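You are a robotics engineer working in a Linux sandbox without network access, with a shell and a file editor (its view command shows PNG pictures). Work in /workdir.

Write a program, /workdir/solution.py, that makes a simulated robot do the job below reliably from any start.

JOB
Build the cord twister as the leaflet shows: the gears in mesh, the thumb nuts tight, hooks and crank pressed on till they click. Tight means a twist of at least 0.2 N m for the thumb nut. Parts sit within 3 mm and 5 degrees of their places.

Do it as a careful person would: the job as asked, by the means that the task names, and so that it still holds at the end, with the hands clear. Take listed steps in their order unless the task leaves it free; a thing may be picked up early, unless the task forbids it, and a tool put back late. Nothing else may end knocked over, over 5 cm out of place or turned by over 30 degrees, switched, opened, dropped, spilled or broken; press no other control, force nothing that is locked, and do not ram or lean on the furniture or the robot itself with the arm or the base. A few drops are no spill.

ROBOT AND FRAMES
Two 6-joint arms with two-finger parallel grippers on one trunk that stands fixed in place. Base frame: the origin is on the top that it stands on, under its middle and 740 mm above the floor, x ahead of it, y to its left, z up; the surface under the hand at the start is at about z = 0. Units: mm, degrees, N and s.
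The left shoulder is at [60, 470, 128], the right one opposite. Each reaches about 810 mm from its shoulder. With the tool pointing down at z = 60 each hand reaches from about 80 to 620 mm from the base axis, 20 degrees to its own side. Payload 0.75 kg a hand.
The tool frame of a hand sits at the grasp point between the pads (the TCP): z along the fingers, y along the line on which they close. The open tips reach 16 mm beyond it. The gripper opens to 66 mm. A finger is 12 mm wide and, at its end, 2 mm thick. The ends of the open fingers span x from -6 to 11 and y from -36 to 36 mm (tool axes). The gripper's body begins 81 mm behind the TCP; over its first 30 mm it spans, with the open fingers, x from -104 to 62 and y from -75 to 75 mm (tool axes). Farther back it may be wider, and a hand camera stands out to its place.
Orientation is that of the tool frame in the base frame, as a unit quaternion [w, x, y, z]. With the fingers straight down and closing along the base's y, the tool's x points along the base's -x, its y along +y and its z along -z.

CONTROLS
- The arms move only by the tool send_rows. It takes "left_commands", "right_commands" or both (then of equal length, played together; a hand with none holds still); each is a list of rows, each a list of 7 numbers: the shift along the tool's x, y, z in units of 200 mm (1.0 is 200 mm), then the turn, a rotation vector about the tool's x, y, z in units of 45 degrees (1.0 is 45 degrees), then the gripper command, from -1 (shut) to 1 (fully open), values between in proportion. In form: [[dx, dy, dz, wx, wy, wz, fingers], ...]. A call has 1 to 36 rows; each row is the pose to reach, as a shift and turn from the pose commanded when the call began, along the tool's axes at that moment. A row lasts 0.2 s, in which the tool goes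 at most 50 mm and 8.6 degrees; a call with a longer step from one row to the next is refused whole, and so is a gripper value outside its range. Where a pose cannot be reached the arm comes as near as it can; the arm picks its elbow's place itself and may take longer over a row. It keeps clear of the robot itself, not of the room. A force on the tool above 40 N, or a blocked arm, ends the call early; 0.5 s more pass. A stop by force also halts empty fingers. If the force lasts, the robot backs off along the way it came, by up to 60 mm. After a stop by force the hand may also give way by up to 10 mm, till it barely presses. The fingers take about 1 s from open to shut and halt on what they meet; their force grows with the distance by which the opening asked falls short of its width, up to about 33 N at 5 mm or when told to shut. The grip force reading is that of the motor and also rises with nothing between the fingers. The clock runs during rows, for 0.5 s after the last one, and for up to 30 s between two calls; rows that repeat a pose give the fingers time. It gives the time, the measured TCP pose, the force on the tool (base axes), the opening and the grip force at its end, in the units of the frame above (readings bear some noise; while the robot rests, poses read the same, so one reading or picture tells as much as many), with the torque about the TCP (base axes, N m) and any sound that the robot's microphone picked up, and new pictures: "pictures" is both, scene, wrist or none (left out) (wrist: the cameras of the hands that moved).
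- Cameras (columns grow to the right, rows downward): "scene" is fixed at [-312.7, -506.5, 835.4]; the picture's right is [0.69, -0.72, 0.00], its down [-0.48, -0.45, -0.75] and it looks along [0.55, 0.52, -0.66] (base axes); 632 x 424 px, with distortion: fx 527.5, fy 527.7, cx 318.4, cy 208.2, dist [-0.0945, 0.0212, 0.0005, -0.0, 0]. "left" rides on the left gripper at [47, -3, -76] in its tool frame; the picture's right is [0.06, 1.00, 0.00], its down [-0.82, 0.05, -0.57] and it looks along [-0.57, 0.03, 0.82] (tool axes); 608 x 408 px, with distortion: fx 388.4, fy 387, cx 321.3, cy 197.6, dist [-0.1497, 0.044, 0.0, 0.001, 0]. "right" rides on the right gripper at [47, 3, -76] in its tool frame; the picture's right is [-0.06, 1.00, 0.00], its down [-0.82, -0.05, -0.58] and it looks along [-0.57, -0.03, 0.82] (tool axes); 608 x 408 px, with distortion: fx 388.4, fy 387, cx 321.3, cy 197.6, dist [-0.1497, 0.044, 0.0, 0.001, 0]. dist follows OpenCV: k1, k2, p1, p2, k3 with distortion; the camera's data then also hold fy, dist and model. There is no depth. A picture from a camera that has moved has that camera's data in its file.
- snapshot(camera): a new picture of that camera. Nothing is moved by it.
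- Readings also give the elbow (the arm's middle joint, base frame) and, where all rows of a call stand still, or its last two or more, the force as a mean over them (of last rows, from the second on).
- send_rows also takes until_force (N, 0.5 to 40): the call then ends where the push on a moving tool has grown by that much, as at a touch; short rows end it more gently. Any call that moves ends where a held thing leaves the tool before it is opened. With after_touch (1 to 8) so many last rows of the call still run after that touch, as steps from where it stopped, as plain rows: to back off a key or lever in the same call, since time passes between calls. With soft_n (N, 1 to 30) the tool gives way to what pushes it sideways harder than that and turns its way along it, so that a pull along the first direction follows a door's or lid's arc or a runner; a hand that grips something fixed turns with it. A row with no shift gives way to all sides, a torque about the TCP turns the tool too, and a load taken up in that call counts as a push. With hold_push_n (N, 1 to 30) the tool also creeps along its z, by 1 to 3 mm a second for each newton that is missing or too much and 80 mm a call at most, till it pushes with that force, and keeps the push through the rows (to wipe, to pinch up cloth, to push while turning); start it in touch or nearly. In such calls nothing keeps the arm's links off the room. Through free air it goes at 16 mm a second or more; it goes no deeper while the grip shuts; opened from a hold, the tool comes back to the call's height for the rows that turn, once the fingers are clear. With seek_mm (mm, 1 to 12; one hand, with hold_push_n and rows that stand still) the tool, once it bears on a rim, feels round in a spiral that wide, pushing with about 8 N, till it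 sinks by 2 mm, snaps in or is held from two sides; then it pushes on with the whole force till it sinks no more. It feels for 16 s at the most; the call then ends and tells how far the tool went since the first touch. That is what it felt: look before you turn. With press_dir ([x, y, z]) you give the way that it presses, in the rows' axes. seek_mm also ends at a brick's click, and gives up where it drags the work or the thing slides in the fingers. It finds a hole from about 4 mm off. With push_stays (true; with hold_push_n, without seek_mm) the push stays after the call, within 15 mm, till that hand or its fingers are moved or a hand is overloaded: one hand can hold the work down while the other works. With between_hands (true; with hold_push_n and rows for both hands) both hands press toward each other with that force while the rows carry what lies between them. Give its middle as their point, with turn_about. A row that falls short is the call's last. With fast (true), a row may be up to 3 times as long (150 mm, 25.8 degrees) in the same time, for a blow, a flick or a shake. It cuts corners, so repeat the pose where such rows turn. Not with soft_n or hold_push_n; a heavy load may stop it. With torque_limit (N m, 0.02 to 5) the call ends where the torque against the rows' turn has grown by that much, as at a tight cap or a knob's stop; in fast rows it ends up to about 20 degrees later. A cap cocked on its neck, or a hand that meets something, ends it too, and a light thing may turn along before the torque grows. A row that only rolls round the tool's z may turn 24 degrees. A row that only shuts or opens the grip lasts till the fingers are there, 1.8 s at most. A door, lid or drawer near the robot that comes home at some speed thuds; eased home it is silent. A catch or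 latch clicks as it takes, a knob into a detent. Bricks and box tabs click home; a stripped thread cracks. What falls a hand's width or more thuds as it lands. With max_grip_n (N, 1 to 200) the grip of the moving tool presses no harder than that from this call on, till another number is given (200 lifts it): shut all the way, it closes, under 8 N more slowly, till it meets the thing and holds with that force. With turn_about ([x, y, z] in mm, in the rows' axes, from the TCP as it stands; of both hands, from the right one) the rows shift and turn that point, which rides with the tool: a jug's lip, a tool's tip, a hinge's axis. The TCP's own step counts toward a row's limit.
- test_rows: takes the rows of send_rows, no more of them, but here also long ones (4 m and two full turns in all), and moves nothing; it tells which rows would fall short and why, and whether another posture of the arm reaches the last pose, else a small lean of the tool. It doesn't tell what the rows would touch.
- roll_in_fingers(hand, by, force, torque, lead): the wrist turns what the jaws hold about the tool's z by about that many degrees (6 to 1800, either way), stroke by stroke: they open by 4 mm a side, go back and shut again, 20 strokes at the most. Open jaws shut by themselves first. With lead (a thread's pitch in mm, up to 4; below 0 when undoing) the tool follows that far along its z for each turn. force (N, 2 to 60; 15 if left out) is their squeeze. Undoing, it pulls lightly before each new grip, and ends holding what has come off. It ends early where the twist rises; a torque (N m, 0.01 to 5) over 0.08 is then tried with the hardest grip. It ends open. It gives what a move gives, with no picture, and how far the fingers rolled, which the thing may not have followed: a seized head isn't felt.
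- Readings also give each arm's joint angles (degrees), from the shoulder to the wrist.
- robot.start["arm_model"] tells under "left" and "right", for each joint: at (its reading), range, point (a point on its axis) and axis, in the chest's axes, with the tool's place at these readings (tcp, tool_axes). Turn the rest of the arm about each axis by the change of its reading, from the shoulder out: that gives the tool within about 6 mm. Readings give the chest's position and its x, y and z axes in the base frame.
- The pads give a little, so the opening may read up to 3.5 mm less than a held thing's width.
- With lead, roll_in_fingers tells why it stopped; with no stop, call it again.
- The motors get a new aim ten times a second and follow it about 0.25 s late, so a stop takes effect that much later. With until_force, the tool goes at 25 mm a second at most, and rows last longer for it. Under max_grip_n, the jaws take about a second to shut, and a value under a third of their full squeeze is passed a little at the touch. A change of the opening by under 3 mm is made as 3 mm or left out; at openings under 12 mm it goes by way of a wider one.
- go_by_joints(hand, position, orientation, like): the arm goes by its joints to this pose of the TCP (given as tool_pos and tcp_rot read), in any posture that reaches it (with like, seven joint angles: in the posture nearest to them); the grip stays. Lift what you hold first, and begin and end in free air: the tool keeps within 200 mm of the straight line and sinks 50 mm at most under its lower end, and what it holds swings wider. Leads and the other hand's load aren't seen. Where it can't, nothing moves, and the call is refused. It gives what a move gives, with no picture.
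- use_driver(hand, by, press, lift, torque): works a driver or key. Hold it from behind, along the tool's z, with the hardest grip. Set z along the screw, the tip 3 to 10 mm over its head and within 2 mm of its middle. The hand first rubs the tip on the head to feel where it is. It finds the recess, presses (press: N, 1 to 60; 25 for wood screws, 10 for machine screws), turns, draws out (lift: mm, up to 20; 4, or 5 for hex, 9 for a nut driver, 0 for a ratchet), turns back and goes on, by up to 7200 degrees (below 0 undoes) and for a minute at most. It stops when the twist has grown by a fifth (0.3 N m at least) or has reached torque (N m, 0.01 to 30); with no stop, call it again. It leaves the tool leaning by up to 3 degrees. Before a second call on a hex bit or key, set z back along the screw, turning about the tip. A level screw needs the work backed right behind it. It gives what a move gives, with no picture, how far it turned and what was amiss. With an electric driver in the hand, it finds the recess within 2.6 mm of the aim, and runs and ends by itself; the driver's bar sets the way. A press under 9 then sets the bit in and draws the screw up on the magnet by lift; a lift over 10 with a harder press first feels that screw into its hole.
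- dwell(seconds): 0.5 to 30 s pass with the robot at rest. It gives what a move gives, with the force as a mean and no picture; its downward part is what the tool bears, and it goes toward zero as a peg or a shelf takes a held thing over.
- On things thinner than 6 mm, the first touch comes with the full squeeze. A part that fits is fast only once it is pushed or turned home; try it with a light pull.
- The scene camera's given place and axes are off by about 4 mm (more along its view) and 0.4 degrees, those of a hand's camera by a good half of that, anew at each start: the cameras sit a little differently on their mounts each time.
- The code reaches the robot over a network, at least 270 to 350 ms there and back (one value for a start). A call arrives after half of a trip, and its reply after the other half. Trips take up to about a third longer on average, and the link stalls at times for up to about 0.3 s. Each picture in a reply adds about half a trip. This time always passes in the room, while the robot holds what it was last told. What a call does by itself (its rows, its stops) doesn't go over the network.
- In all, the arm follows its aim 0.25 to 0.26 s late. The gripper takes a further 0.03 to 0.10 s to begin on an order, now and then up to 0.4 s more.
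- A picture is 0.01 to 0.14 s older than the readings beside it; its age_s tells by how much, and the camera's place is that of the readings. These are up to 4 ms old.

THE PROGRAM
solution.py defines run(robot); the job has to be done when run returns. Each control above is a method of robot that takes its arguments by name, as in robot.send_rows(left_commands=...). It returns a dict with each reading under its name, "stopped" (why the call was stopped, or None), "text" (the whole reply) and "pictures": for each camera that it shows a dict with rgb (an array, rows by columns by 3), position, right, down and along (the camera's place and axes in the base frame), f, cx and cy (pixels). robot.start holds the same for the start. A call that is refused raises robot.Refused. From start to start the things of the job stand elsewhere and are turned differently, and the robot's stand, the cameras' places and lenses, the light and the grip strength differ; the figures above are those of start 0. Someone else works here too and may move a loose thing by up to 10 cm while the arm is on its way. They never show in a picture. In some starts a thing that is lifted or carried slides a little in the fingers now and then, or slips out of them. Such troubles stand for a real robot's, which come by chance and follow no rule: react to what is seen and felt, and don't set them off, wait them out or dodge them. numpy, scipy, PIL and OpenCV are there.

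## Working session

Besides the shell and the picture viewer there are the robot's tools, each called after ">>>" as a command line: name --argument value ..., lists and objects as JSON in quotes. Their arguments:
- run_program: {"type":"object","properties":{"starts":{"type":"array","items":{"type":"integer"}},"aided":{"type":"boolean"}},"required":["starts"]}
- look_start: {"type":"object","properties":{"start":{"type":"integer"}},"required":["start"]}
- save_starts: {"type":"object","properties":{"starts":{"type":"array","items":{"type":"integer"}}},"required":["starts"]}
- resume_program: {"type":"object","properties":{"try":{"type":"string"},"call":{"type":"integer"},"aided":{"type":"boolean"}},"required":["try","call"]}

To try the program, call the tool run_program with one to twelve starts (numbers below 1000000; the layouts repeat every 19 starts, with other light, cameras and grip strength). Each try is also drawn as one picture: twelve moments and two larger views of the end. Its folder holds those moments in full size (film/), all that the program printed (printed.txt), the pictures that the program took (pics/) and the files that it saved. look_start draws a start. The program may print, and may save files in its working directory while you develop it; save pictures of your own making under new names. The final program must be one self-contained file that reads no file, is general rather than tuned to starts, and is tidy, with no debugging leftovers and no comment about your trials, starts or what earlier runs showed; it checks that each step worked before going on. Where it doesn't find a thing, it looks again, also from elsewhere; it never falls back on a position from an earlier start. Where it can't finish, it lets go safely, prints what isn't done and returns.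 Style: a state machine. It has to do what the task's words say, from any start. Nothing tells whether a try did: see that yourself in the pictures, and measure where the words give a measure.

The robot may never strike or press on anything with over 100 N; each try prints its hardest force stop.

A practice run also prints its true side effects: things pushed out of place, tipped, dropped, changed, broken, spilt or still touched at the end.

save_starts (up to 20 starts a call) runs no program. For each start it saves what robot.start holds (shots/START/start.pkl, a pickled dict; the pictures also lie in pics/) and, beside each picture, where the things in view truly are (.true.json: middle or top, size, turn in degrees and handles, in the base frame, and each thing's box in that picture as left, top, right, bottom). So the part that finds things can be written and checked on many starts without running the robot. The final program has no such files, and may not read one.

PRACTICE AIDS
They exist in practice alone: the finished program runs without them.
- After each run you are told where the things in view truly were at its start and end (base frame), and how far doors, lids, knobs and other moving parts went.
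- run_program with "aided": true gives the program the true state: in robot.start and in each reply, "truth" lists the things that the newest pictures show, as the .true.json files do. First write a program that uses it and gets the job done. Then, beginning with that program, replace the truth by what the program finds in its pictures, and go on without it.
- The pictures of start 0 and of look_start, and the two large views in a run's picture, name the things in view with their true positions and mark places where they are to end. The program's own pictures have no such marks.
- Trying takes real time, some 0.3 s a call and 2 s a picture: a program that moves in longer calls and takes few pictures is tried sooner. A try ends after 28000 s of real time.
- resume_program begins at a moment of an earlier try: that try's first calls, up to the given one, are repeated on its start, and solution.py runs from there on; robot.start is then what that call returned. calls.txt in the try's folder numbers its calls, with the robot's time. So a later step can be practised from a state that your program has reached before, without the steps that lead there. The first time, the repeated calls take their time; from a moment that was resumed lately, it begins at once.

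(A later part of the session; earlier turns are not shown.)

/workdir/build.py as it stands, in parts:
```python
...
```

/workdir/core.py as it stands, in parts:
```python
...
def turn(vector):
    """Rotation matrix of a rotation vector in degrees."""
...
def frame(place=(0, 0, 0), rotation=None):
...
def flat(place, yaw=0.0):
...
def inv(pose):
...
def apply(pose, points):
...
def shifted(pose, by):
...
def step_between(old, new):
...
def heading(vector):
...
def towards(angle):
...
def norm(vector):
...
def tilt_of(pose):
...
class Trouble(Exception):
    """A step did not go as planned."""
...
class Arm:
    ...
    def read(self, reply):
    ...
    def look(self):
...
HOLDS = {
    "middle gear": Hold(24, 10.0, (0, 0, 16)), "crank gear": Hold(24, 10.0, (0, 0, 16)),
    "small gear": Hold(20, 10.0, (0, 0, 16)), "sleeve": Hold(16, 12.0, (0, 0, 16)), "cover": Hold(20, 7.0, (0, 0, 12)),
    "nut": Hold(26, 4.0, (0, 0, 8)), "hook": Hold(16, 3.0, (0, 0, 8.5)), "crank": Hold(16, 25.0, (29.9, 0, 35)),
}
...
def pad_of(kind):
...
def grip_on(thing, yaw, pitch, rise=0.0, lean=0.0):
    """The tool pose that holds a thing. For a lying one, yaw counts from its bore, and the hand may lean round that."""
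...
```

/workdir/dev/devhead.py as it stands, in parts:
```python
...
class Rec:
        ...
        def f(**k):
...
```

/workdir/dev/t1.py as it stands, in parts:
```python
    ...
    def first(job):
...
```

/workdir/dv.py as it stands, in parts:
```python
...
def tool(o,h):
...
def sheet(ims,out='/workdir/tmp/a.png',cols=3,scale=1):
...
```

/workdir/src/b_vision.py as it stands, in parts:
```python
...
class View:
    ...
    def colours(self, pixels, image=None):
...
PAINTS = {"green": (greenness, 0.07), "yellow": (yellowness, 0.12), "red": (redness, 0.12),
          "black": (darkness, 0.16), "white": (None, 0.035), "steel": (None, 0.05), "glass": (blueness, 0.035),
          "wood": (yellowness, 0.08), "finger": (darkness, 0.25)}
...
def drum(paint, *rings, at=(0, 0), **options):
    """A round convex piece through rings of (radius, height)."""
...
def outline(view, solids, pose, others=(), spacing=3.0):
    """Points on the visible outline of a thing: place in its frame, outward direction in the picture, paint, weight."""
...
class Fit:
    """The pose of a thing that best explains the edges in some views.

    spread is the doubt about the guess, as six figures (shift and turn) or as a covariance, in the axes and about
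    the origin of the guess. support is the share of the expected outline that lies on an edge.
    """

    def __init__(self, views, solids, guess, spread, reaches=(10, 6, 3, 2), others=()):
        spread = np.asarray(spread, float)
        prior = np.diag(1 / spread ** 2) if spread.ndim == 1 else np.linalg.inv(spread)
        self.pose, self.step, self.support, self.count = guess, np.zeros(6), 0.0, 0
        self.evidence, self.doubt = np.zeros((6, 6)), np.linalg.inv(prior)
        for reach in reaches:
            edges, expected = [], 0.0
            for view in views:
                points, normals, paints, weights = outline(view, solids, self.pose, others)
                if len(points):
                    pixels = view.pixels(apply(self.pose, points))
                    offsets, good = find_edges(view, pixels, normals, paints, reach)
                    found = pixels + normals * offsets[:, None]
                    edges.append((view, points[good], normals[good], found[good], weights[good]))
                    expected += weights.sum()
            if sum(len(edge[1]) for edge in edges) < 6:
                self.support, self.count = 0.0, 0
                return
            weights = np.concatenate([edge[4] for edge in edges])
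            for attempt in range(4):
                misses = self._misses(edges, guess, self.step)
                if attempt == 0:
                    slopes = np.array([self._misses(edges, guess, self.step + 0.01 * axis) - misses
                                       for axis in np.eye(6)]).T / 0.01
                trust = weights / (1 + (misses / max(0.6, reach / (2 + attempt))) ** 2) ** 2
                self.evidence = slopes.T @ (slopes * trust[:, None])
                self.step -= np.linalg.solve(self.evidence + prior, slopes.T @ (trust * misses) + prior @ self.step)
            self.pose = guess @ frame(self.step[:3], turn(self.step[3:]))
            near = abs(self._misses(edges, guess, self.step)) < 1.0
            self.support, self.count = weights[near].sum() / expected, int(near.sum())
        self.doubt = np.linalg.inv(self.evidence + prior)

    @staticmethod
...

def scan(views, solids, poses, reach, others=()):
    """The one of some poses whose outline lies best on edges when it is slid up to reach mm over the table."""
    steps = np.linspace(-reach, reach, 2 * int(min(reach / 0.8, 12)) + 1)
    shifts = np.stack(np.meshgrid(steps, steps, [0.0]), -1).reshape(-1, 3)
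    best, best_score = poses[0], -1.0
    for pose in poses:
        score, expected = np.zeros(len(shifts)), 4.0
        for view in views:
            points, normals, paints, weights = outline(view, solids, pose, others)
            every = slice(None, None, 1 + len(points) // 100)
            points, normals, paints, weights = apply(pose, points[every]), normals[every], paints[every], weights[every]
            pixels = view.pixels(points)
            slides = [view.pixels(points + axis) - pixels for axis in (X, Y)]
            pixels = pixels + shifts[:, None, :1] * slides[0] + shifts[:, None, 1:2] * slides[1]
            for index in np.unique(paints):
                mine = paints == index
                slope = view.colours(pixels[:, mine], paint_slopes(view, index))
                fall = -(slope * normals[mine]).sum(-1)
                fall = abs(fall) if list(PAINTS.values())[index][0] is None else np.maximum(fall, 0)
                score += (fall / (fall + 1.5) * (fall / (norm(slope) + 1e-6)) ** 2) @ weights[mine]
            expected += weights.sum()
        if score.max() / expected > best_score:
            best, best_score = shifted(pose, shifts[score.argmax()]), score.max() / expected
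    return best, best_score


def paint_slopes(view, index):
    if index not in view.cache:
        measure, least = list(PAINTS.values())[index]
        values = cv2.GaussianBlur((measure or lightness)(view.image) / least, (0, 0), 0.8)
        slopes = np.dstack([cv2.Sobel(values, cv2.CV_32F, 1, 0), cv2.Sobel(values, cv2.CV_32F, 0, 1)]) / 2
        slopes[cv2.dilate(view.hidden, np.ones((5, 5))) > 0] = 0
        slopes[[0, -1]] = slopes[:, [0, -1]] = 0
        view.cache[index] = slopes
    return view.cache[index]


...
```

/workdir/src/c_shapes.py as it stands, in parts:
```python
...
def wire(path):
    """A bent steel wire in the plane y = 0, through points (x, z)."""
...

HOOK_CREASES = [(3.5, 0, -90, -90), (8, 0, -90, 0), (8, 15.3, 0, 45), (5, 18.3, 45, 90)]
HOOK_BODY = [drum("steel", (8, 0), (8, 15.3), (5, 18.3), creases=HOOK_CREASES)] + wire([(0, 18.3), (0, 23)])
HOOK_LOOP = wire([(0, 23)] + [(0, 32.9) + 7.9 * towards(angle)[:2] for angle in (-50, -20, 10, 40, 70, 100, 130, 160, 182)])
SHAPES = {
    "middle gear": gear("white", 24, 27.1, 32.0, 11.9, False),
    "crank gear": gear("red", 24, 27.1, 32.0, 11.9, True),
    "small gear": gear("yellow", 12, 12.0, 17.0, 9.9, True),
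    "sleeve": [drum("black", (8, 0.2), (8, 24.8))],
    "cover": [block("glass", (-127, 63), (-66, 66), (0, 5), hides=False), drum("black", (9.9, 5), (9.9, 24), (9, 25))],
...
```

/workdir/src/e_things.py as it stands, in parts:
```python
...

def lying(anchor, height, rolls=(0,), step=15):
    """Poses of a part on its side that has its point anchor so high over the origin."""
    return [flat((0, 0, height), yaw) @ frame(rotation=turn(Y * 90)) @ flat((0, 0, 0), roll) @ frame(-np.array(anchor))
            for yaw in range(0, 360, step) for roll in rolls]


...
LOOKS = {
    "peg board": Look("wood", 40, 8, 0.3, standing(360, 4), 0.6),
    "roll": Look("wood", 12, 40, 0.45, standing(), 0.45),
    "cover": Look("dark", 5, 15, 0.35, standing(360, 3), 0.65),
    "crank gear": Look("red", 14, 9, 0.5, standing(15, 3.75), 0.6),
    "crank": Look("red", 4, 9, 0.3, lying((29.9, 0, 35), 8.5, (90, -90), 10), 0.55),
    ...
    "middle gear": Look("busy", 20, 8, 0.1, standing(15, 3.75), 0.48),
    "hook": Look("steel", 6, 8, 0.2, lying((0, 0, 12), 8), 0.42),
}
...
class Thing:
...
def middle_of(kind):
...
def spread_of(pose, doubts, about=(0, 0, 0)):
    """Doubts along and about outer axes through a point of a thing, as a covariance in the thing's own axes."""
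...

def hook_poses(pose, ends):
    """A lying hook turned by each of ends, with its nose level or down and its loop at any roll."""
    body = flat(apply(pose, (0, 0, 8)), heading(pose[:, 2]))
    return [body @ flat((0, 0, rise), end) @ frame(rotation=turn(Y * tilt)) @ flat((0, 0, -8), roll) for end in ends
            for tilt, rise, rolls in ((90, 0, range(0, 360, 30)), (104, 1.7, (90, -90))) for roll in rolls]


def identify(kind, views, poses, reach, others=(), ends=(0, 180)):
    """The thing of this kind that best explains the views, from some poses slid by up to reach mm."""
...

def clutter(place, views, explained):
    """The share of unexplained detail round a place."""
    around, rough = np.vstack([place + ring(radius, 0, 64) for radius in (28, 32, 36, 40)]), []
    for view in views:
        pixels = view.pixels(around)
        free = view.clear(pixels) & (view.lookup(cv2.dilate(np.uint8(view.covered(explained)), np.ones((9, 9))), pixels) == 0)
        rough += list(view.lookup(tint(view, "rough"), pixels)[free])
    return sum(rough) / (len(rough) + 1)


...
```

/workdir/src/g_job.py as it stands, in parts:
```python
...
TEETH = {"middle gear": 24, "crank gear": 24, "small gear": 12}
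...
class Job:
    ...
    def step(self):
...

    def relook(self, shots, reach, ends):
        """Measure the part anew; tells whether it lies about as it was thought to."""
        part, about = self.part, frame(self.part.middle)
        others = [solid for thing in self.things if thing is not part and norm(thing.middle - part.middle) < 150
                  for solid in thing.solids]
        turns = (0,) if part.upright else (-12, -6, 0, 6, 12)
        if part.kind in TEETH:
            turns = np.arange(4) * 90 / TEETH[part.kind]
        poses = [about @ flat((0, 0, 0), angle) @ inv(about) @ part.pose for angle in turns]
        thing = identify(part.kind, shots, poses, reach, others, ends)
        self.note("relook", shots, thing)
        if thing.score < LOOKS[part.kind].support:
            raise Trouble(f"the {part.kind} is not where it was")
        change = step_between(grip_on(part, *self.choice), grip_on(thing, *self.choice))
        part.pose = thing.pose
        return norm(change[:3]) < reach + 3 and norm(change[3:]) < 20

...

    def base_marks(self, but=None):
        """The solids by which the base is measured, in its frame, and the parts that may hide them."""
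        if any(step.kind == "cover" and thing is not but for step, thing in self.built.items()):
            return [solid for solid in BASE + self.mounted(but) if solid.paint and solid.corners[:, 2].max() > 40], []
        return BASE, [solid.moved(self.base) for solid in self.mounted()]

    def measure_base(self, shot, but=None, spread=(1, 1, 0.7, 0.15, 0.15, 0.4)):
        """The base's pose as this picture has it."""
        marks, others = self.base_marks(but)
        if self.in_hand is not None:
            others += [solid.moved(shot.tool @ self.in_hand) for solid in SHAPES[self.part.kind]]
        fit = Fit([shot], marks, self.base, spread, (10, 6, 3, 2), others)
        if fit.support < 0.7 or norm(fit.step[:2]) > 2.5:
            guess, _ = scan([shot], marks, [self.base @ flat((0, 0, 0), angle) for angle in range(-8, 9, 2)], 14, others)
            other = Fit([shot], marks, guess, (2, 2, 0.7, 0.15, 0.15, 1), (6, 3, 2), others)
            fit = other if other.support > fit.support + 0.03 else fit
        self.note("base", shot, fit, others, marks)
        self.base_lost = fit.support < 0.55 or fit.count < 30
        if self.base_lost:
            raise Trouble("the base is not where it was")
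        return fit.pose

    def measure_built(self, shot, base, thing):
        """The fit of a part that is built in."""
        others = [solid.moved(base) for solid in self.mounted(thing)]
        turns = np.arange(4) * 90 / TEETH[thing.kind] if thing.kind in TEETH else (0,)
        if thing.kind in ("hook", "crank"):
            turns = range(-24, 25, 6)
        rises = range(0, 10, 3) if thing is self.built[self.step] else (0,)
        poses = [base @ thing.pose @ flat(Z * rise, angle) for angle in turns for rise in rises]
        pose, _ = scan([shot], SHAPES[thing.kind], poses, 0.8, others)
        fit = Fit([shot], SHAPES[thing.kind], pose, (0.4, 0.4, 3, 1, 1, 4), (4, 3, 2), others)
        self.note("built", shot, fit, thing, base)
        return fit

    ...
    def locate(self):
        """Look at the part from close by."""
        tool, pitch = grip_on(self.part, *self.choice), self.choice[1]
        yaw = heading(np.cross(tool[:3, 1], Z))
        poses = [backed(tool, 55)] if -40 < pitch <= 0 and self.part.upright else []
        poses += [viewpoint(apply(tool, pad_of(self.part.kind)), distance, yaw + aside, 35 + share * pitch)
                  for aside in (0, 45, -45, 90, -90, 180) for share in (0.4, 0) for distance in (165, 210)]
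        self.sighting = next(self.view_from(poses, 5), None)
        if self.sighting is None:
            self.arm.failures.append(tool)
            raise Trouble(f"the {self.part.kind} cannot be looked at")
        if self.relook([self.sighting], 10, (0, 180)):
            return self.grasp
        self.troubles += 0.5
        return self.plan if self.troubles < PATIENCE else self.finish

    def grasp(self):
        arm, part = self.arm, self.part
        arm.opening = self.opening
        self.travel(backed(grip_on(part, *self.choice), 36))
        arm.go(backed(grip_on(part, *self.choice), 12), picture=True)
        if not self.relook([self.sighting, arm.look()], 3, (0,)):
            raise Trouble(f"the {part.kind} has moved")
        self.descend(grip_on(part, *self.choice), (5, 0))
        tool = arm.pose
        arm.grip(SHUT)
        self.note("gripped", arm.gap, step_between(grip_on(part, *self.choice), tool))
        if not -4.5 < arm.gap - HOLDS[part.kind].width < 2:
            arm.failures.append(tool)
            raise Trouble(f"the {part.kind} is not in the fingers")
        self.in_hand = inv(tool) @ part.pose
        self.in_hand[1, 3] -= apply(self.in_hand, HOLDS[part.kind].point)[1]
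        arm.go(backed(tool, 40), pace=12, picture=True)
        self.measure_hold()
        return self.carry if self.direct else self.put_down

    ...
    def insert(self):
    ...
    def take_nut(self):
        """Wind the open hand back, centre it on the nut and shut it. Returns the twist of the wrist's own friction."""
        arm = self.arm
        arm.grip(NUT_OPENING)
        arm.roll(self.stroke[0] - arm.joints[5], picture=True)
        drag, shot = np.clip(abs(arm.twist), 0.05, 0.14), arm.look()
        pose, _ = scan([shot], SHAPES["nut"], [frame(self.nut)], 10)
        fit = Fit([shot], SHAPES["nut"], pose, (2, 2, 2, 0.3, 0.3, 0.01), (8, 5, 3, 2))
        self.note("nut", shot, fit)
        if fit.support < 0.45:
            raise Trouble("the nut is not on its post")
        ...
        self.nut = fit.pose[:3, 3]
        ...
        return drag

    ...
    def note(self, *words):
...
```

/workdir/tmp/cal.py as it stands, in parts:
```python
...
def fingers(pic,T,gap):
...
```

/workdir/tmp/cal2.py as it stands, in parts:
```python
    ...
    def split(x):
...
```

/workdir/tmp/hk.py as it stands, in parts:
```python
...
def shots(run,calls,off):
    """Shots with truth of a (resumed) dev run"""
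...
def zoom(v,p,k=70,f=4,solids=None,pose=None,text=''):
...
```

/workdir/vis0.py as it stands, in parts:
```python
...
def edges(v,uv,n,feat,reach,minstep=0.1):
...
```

View /workdir/tmp/a.png

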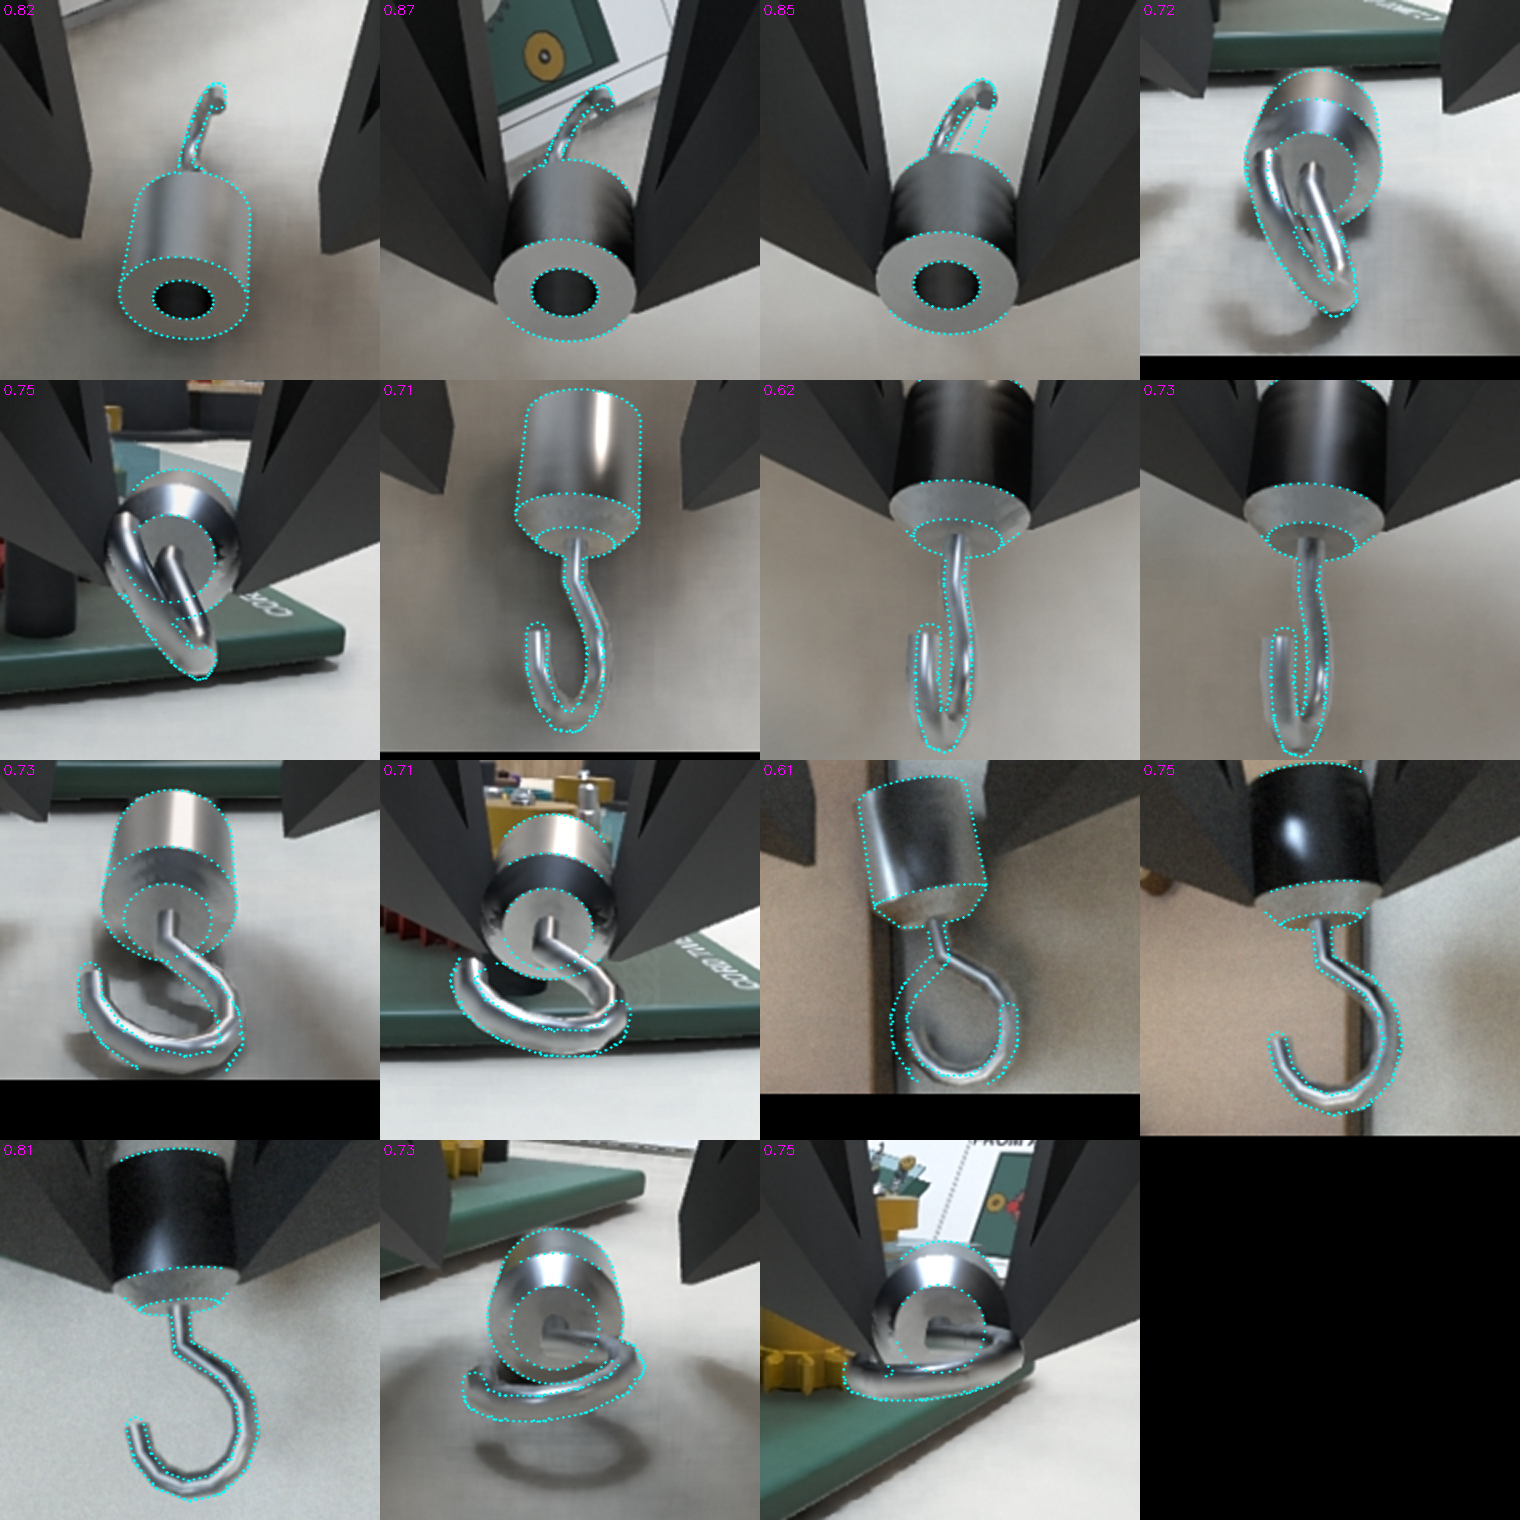

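```bash
cd /workdir && python3 - <<'E'
def sub(path, old, new, count=1):
    s=open(path).read()
    assert s.count(old)==count,(path,old,s.count(old))
    open(path,'w').write(s.replace(old,new))
c='src/c_shapes.py'
sub(c,'''HOOK_CREASES = [(3.5, 0, -90, -90), (8, 0, -90, 0), (8, 15.3, 0, 45), (5, 18.3, 45, 90)]
HOOK_BODY = [drum("steel", (8, 0), (8, 15.3), (5, 18.3), creases=HOOK_CREASES)] + wire([(0, 18.3), (0, 23)])
HOOK_LOOP = wire([(0, 23)] + [(0, 32.9) + 7.9 * towards(angle)[:2] for angle in (-50, -20, 10, 40, 70, 100, 130, 160, 182)])
''','''HOOK_CREASES = [(3.75, 0, -90, -90), (8, 0, -90, 0), (8, 15.3, 0, 45), (5, 18.4, 45, 90)]
HOOK_BODY = [drum("steel", (8, 0), (8, 15.3), (5, 18.4), creases=HOOK_CREASES)] + wire([(0, 18.4), (0, 23.6)])
HOOK_LOOP = wire([(0, 23.6)] + [(0, 32.8) + 7.75 * towards(angle)[:2] for angle in np.linspace(-48, 183, 9)])
''')
b='src/b_vision.py'
sub(b,'''    the origin of the guess. support is the share of the expected outline that lies on an edge.
''','''    the origin of the guess. support is the share of the expected outline that lies on an edge; merit weighs how much
    of it does against how much does not.
''')
sub(b,'''self.pose, self.step, self.support, self.count = guess, np.zeros(6), 0.0, 0
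        self.evidence, self.doubt = np.zeros((6, 6)), np.linalg.inv(prior)
''','''self.pose, self.step, self.evidence = guess, np.zeros(6), np.zeros((6, 6))
''')
sub(b,'''                self.support, self.count = 0.0, 0
                return''','''                self.support, self.count, self.merit = 0.0, 0, -np.inf
                return''')
sub(b,'''        self.doubt = np.linalg.inv(self.evidence + prior)
''','''            self.merit = (self.support - 0.35) * expected
''')
s=open(b).read()
i=s.index("def scan(");j=s.index("def paint_slopes")
s=s[:i].rstrip('\n')+'''


def scan(views, solids, poses, reach, others=(), axes=(X, Y)):
    """Slide each pose up to reach mm along two axes until its outline lies best on edges. The best ones come first."""
    steps = np.linspace(-reach, reach, 2 * int(min(reach / 0.8, 12)) + 1)
    shifts, ranked = np.stack(np.meshgrid(steps, steps), -1).reshape(-1, 2), []
    for pose in poses:
        score, expected = np.zeros(len(shifts)), 4.0
        for view in views:
            points, normals, paints, weights = outline(view, solids, pose, others)
            every = slice(None, None, 1 + len(points) // 100)
            points, normals, paints, weights = apply(pose, points[every]), normals[every], paints[every], weights[every]
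            pixels = view.pixels(points)
            slides = [view.pixels(points + axis) - pixels for axis in axes]
            pixels = pixels + shifts[:, None, :1] * slides[0] + shifts[:, None, 1:] * slides[1]
            for index in np.unique(paints):
                mine = paints == index
                slope = view.colours(pixels[:, mine], paint_slopes(view, index))
                fall = -(slope * normals[mine]).sum(-1)
                fall = abs(fall) if list(PAINTS.values())[index][0] is None else np.maximum(fall, 0)
                score += (fall / (fall + 1.5) * (fall / (norm(slope) + 1e-6)) ** 2) @ weights[mine]
            expected += weights.sum()
        ranked.append((score.max() / expected, shifted(pose, shifts[score.argmax()] @ np.array(axes))))
    return [pose for _, pose in sorted(ranked, key=lambda entry: -entry[0])]


def best_of(fits):
    return max(fits, key=lambda fit: fit.merit)


'''+s[j:]
open(b,'w').write(s)
e='src/e_things.py'
s=open(e).read()
i=s.index("def hook_poses(");j=s.index("def clutter")
s=s[:i]+'''def identify(kind, views, poses, reach, others=()):
    """The thing of this kind that best explains the views, from some poses slid by up to reach mm."""
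    solids, tries = SHAPES[kind], 1

    def fitted(shape, pose, about):
        lean = 0.5 if tilt_of(pose) < 20 else 6
        return Fit(views, shape, pose, spread_of(pose, (3, 3, 1.5, lean, lean, 5), about), (5, 3, 2), others)

    if kind == "hook":
        bodies = scan(views, HOOK_BODY, poses, reach, others)
        bodies = bodies[:2] + [body for body in bodies if body[:3, 2] @ bodies[0][:3, 2] < 0][:1]
        bodies = [fitted(HOOK_BODY, body, (0, 0, 9)).pose for body in bodies]
        poses, reach, tries = [body @ flat((0, 0, 0), roll) for body in bodies for roll in range(0, 360, 30)], 0.8, 3
    pose = best_of(fitted(solids, pose, middle_of(kind)) for pose in scan(views, solids, poses, reach, others)[:tries]).pose
    fits = [Fit([view], solids, pose, (1, 1, 1, 0.5, 0.5, 0.5), (3, 2), others) for view in views]
    return Thing(kind, pose, sum(fit.support * fit.count for fit in fits) / (sum(fit.count for fit in fits) + 1))


def fit_held(shot, kind, in_hand):
    """The fit of a part between the fingers, which may have slid or turned there."""
    pad, expected = pad_of(kind), shot.tool @ in_hand

    def fitted(pose, slide, tip):
        spread = spread_of(inv(shot.tool) @ pose, (slide, 0.4, slide, 1, tip, 1), apply(inv(pose) @ shot.tool, pad))
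        spread[5, 5] += 6 ** 2 if kind == "hook" else 2 ** 2
        return Fit([shot], SHAPES[kind], pose, spread, (8, 5, 3, 2))

    fit = fitted(expected, 1, 3)
    if fit.support > 0.65 and norm(fit.step[:3]) < 1.5 and norm(fit.step[3:5]) < 3:
        return fit
    slides = [shot.tool @ frame(pad + Z * out, turn(Y * angle)) @ frame(-pad) @ in_hand
              for out in (-3, 0, 3, 6) for angle in range(-24, 25, 6)]
    slides = scan([shot], SHAPES[kind], slides, 5, axes=(shot.tool[:3, 0], 0.1 * shot.tool[:3, 1]))
    other = best_of(fitted(pose, 2, 4) for pose in slides[:6])
    return other if other.merit > 1.1 * fit.merit + 2 else fit


'''+s[j:]
s=s.replace('''def lying(anchor, height, rolls=(0,), step=15):
    """Poses of a part on its side that has its point anchor so high over the origin."""
    return [flat((0, 0, height), yaw) @ frame(rotation=turn(Y * 90)) @ flat((0, 0, 0), roll) @ frame(-np.array(anchor))
''','''def lying(anchor, height, rolls=(0,), step=15, tilt=90):
    """Poses of a part on its side that has its point anchor so high over the origin."""
    return [flat((0, 0, height), yaw) @ frame(rotation=turn(Y * tilt)) @ flat((0, 0, 0), roll) @ frame(-np.array(anchor))
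''')
s=s.replace('''lying((0, 0, 12), 8), 0.42)''','''lying((0, 0, 12), 8) + lying((0, 0, 12), 8.7, tilt=104), 0.42)''')
open(e,'w').write(s)
g='src/g_job.py'
s=open(g).read()
i=s.index("    def relook(");j=s.index("    def base_marks")
s=s[:i]+'''    def relook(self, shots, reach):
        """Measure the part anew; tells whether it lies about as it was thought to."""
        part, about = self.part, frame(apply(self.part.pose, HOLDS[self.part.kind].point))
        others = [solid for thing in self.things if thing is not part and norm(thing.middle - part.middle) < 150
                  for solid in thing.solids]
        turns, tips = ((0,), (0,)) if part.upright else ((-12, -6, 0, 6, 12), (0,))
        if part.kind in TEETH:
            turns = np.arange(4) * 90 / TEETH[part.kind]
        elif part.kind == "hook" and not part.upright:
            turns, tips = (-12, -6, 0, 6, 12, 174, 186), np.array([90, 104]) - tilt_of(part.pose)
        across = towards(heading(part.pose[:, 2]) + 90)
        poses = [about @ frame(rotation=turn(Z * angle) @ turn(across * tip)) @ inv(about) @ part.pose
                 for angle in turns for tip in tips]
        thing = identify(part.kind, shots, poses, reach, others)
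        self.note("relook", shots, thing)
        if thing.score < LOOKS[part.kind].support:
            raise Trouble(f"the {part.kind} is not where it was")
        change = step_between(grip_on(part, *self.choice), grip_on(thing, *self.choice))
        tipped = abs(tilt_of(thing.pose) - tilt_of(part.pose)) > 7
        part.pose = thing.pose
        return norm(change[:3]) < reach + 3 and norm(change[3:]) < 20 and not (tipped and self.direct)

    def measure_hold(self):
        """Measure how the part sits in the fingers."""
        shot = self.arm.look()
        if not self.holding:
            raise Trouble(f"the {self.part.kind} has slipped out")
        fit = fit_held(shot, self.part.kind, self.in_hand)
        self.note("hold", shot, fit, self.in_hand)
        if fit.support > 0.4:
            self.in_hand = inv(shot.tool) @ fit.pose

'''+s[j:]
s=s.replace("guess, _ = scan([shot], marks, [self.base @ flat((0, 0, 0), angle) for angle in range(-8, 9, 2)], 14, others)","guess = scan([shot], marks, [self.base @ flat((0, 0, 0), angle) for angle in range(-8, 9, 2)], 14, others)[0]")
s=s.replace("pose, _ = scan([shot], SHAPES[thing.kind], poses, 0.8, others)","pose = scan([shot], SHAPES[thing.kind], poses, 0.8, others)[0]")
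s=s.replace('''pose, _ = scan([shot], SHAPES["nut"], [frame(self.nut)], 10)''','''pose = scan([shot], SHAPES["nut"], [frame(self.nut)], 10)[0]''')
s=s.replace("self.relook([self.sighting], 10, (0, 180))","self.relook([self.sighting], 10)").replace("arm.look()], 3, (0,))","arm.look()], 3)")
open(g,'w').write(s)
E
python3 build.py; grep -n "scan(" src/*.py
cat > tmp/x.py <<'E'
import sys;sys.path.insert(0,'/workdir/tmp')
from hk import *
import re
# hold fits: from the prior known at the time, and from spoilt priors
rng=np.random.default_rng(0)
for run,off in (('032_start3',298),('014_start2',0),('014_start5',0)):
  calls=[int(l.split()[0]) for l in open(f'runs/{run}/notes.txt') if ' hold ' in l]
  S=shots(run,calls,off)
  for c,s in S.items():
    d=s.state
    if d.get('in_hand') is None: continue
    kind=(d['things'][d['part']] if isinstance(d['part'],int) else d['part'])['kind']
    t0=time.time();f=fit_held(s,kind,d['in_hand']);H=inv(s.tool)@f.pose;out=[]
    pad=pad_of(kind)
    for k in range(4):
        P=frame(pad+[rng.uniform(-3,3),0,rng.uniform(-5,2)],turn(Y*rng.uniform(-15,15)))@frame(-pad)@H
        g=fit_held(s,kind,P);e=step_between(f.pose,g.pose);out.append('%.1f/%.0f'%(norm(np.cross(e[:3],f.pose[:3,2])),np.degrees(np.arccos(min(1,f.pose[:3,2]@g.pose[:3,2])))))
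    t=min(s.truth,key=lambda t:norm(t['centre']-s.tool[:3,3])) if s.truth else {'tilt':-1}
    print(run,c,kind,'%.2f n%d'%(f.support,f.count),'tilt %.1f true %d'%(tilt_of(f.pose),t['tilt']),out,'%.1fs'%((time.time()-t0)/5))
E
PYTHONPATH=$PYTHONPATH:. python3 tmp/x.py
```

```text
src/b_vision.py:257:def scan(views, solids, poses, reach, others=(), axes=(X, Y)):
src/e_things.py:110:        bodies = scan(views, HOOK_BODY, poses, reach, others)
src/e_things.py:114:    pose = best_of(fitted(solids, pose, middle_of(kind)) for pose in scan(views, solids, poses, reach, others)[:tries]).pose
src/e_things.py:133:    slides = scan([shot], SHAPES[kind], slides, 5, axes=(shot.tool[:3, 0], 0.1 * shot.tool[:3, 1]))
src/g_job.py:288:            guess = scan([shot], marks, [self.base @ flat((0, 0, 0), angle) for angle in range(-8, 9, 2)], 14, others)[0]
src/g_job.py:305:        pose = scan([shot], SHAPES[thing.kind], poses, 0.8, others)[0]
src/g_job.py:360:        fit = Fit(shots, marks, scan(shots[:2], marks, poses, 20)[0], (5, 5, 1, 0.2, 0.2, 3))
src/g_job.py:611:        pose = scan([shot], SHAPES["nut"], [frame(self.nut)], 10)[0]
032_start3 335 nut 0.98 n63 tilt 2.4 true 0 ['0.0/0', '0.4/2', '0.2/1', '0.2/1'] 0.1s
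032_start3 336 nut 0.97 n63 tilt 0.6 true 2 ['3.0/10', '0.2/0', '0.2/1', '0.3/2'] 0.1s
032_start3 460 nut 0.93 n67 tilt 2.2 true 1 ['0.6/3', '0.9/4', '0.2/1', '0.1/2'] 0.1s
032_start3 461 nut 0.89 n65 tilt 1.5 true 1 ['0.3/3', '0.3/3', '0.2/1', '0.0/0'] 0.1s
032_start3 587 hook 0.81 n99 tilt 90.1 true 90 ['0.1/1', '0.0/0', '0.3/1', '0.3/1'] 0.2s
032_start3 589 hook 0.79 n92 tilt 90.8 true 90 ['0.1/0', '0.3/0', '0.2/0', '0.0/0'] 0.2s
032_start3 602 hook 0.73 n77 tilt 89.7 true 90 ['0.2/0', '0.1/0', '0.0/0', '0.1/0'] 0.1s
032_start3 604 hook 0.68 n71 tilt 1.1 true 1 ['0.1/1', '0.1/0', '0.2/0', '0.1/1'] 0.2s
032_start3 625 hook 0.59 n115 tilt 88.9 true 88 ['0.1/0', '0.1/0', '0.1/0', '0.1/0'] 0.2s
032_start3 626 hook 0.66 n128 tilt 91.7 true 92 ['0.1/0', '0.2/0', '0.2/0', '0.2/0'] 0.2s
032_start3 640 hook 0.58 n99 tilt 96.5 true 102 ['2.2/5', '2.2/5', '2.2/5', '2.1/5'] 0.2s
032_start3 641 hook 0.57 n107 tilt 26.4 true 29 ['1.3/3', '1.2/2', '1.3/2', '1.1/2'] 0.2s
032_start3 712 hook 0.56 n108 tilt 104.0 true 102 ['0.6/1', '0.8/2', '0.7/2', '0.9/2'] 0.2s
032_start3 713 hook 0.74 n150 tilt 87.5 true 87 ['0.2/1', '0.3/1', '0.6/1', '0.3/1'] 0.2s
032_start3 739 hook 0.66 n62 tilt 84.5 true 90 ['0.2/0', '1.7/5', '0.1/0', '1.8/6'] 0.2s
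032_start3 741 hook 0.68 n62 tilt 9.8 true 17 ['0.1/1', '0.3/1', '2.1/7', '0.2/1'] 0.2s
032_start3 742 hook 0.77 n70 tilt 15.4 true 22 ['0.1/0', '0.0/0', '0.0/0', '0.2/1'] 0.2s
032_start3 756 hook 0.53 n46 tilt 0.8 true 5 ['0.3/1', '2.2/7', '0.2/0', '0.1/1'] 0.2s
032_start3 757 hook 0.79 n55 tilt 3.4 true 3 ['0.1/0', '0.0/0', '0.0/0', '0.0/0'] 0.2s
014_start2 49 middle gear 0.58 n192 tilt 1.1 true 0 ['0.1/1', '0.1/1', '0.0/0', '0.1/1'] 0.3s
014_start2 50 middle gear 0.78 n251 tilt 0.6 true 1 ['0.1/1', '0.0/0', '0.0/1', '0.0/1'] 0.2s
014_start2 68 crank gear 0.79 n251 tilt 0.5 true 0 ['0.0/0', '0.0/0', '0.0/1', '0.0/0'] 0.3s
014_start2 69 crank gear 0.82 n267 tilt 0.8 true 0 ['0.0/0', '0.0/0', '0.0/0', '0.1/0'] 0.3s
014_start2 89 small gear 0.85 n138 tilt 1.9 true 0 ['0.2/0', '0.1/1', '0.2/0', '0.1/0'] 0.2s
014_start2 90 small gear 0.84 n142 tilt 0.6 true 2 ['0.0/0', '0.2/1', '0.0/0', '0.0/1'] 0.2s
014_start2 107 small gear 0.86 n143 tilt 1.3 true 0 ['0.1/0', '0.1/0', '0.0/0', '0.1/0'] 0.2s
014_start2 108 small gear 0.86 n149 tilt 1.2 true 1 ['0.3/1', '0.2/0', '0.2/1', '0.0/0'] 0.1s
014_start2 128 small gear 0.88 n138 tilt 1.8 true 1 ['0.4/7', '0.4/1', '0.2/1', '0.0/0'] 0.1s
014_start2 129 small gear 0.87 n143 tilt 0.8 true 1 ['0.0/0', '0.0/0', '0.1/0', '0.0/0'] 0.2s
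014_start2 147 sleeve 1.00 n43 tilt 0.6 true 0 ['0.7/4', '0.2/1', '0.7/3', '0.9/4'] 0.1s
014_start2 148 sleeve 0.55 n24 tilt 0.1 true 1 ['0.5/1', '11.4/26', '1.9/6', '11.2/26'] 0.1s
014_start2 166 sleeve 1.00 n43 tilt 0.6 true 0 ['0.3/2', '1.2/4', '0.6/3', '0.4/1'] 0.0s
014_start2 167 sleeve 0.91 n40 tilt 0.3 true 1 ['0.1/0', '0.3/1', '1.1/5', '0.7/12'] 0.0s
014_start2 184 sleeve 1.00 n43 tilt 0.8 true 0 ['1.1/4', '1.0/4', '0.3/1', '0.0/0'] 0.0s
014_start2 185 sleeve 0.67 n29 tilt 0.2 true 1 ['0.4/2', '0.2/1', '0.3/2', '0.5/2'] 0.0s
014_start5 48 middle gear 0.75 n248 tilt 1.0 true 0 ['0.2/0', '0.0/0', '0.0/0', '0.1/0'] 0.3s
014_start5 49 middle gear 0.78 n261 tilt 0.9 true 1 ['0.0/0', '0.0/0', '0.0/0', '0.0/1'] 0.3s
014_start5 68 crank gear 0.87 n273 tilt 0.7 true 0 ['0.0/0', '0.0/0', '0.0/0', '0.0/0'] 0.1s
014_start5 69 crank gear 0.86 n273 tilt 0.4 true 1 ['0.0/0', '0.0/0', '0.0/0', '0.0/2'] 0.3s
014_start5 90 small gear 0.82 n135 tilt 1.4 true 0 ['0.2/0', '0.1/0', '0.2/0', '0.2/0'] 0.2s
014_start5 91 small gear 0.81 n140 tilt 0.6 true 2 ['0.1/0', '0.0/0', '0.2/1', '0.1/0'] 0.1s
014_start5 115 small gear 0.88 n136 tilt 1.7 true 0 ['0.1/0', '0.0/0', '0.0/0', '0.0/0'] 0.2s
014_start5 117 small gear 0.82 n130 tilt 1.0 true 1 ['0.1/0', '0.1/0', '0.2/0', '0.5/1'] 0.2s
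014_start5 137 small gear 0.83 n126 tilt 1.7 true 0 ['0.0/0', '0.0/0', '0.0/0', '0.1/3'] 0.1s
014_start5 140 small gear 0.85 n131 tilt 0.2 true 2 ['0.0/0', '0.1/0', '0.0/0', '0.0/0'] 0.2s
014_start5 159 sleeve 0.98 n45 tilt 0.1 true 1 ['0.8/3', '0.2/1', '0.3/1', '0.7/2'] 0.0s
014_start5 160 sleeve 0.47 n21 tilt 0.4 true 0 ['2.4/7', '12.3/31', '4.9/20', '1.2/5'] 0.1s
014_start5 180 sleeve 1.00 n43 tilt 0.5 true 0 ['0.6/2', '1.2/5', '0.3/1', '0.7/3'] 0.1s
014_start5 181 sleeve 0.95 n41 tilt 0.1 true 0 ['0.8/3', '0.0/0', '0.3/1', '0.6/3'] 0.0s
014_start5 202 sleeve 0.91 n39 tilt 1.2 true 0 ['1.1/4', '0.3/1', '0.3/1', '0.3/1'] 0.0s
014_start5 203 sleeve 0.53 n23 tilt 0.3 true 1 ['0.5/2', '0.1/0', '5.3/15', '0.2/1'] 0.1s
```

```bash
cd /workdir && cat > tmp/x.py <<'E'
import sys;sys.path.insert(0,'/workdir/tmp')
from hk import *
ims=[]
for run,off,calls in (('014_start2',0,(147,148,185)),('014_start5',0,(160,203,49,91)),('032_start3',298,(336,))):
  S=shots(run,calls,off)
  for c,s in S.items():
    s.raw=np.uint8(255*(s.raw/255.)**0.6)
    ims.append(zoom(s,apply(s.tool,(0,0,14)),90,2,text=c))
sheet(ims,cols=4)
E
PYTHONPATH=$PYTHONPATH:. python3 tmp/x.py
```

```text
(no output)
```

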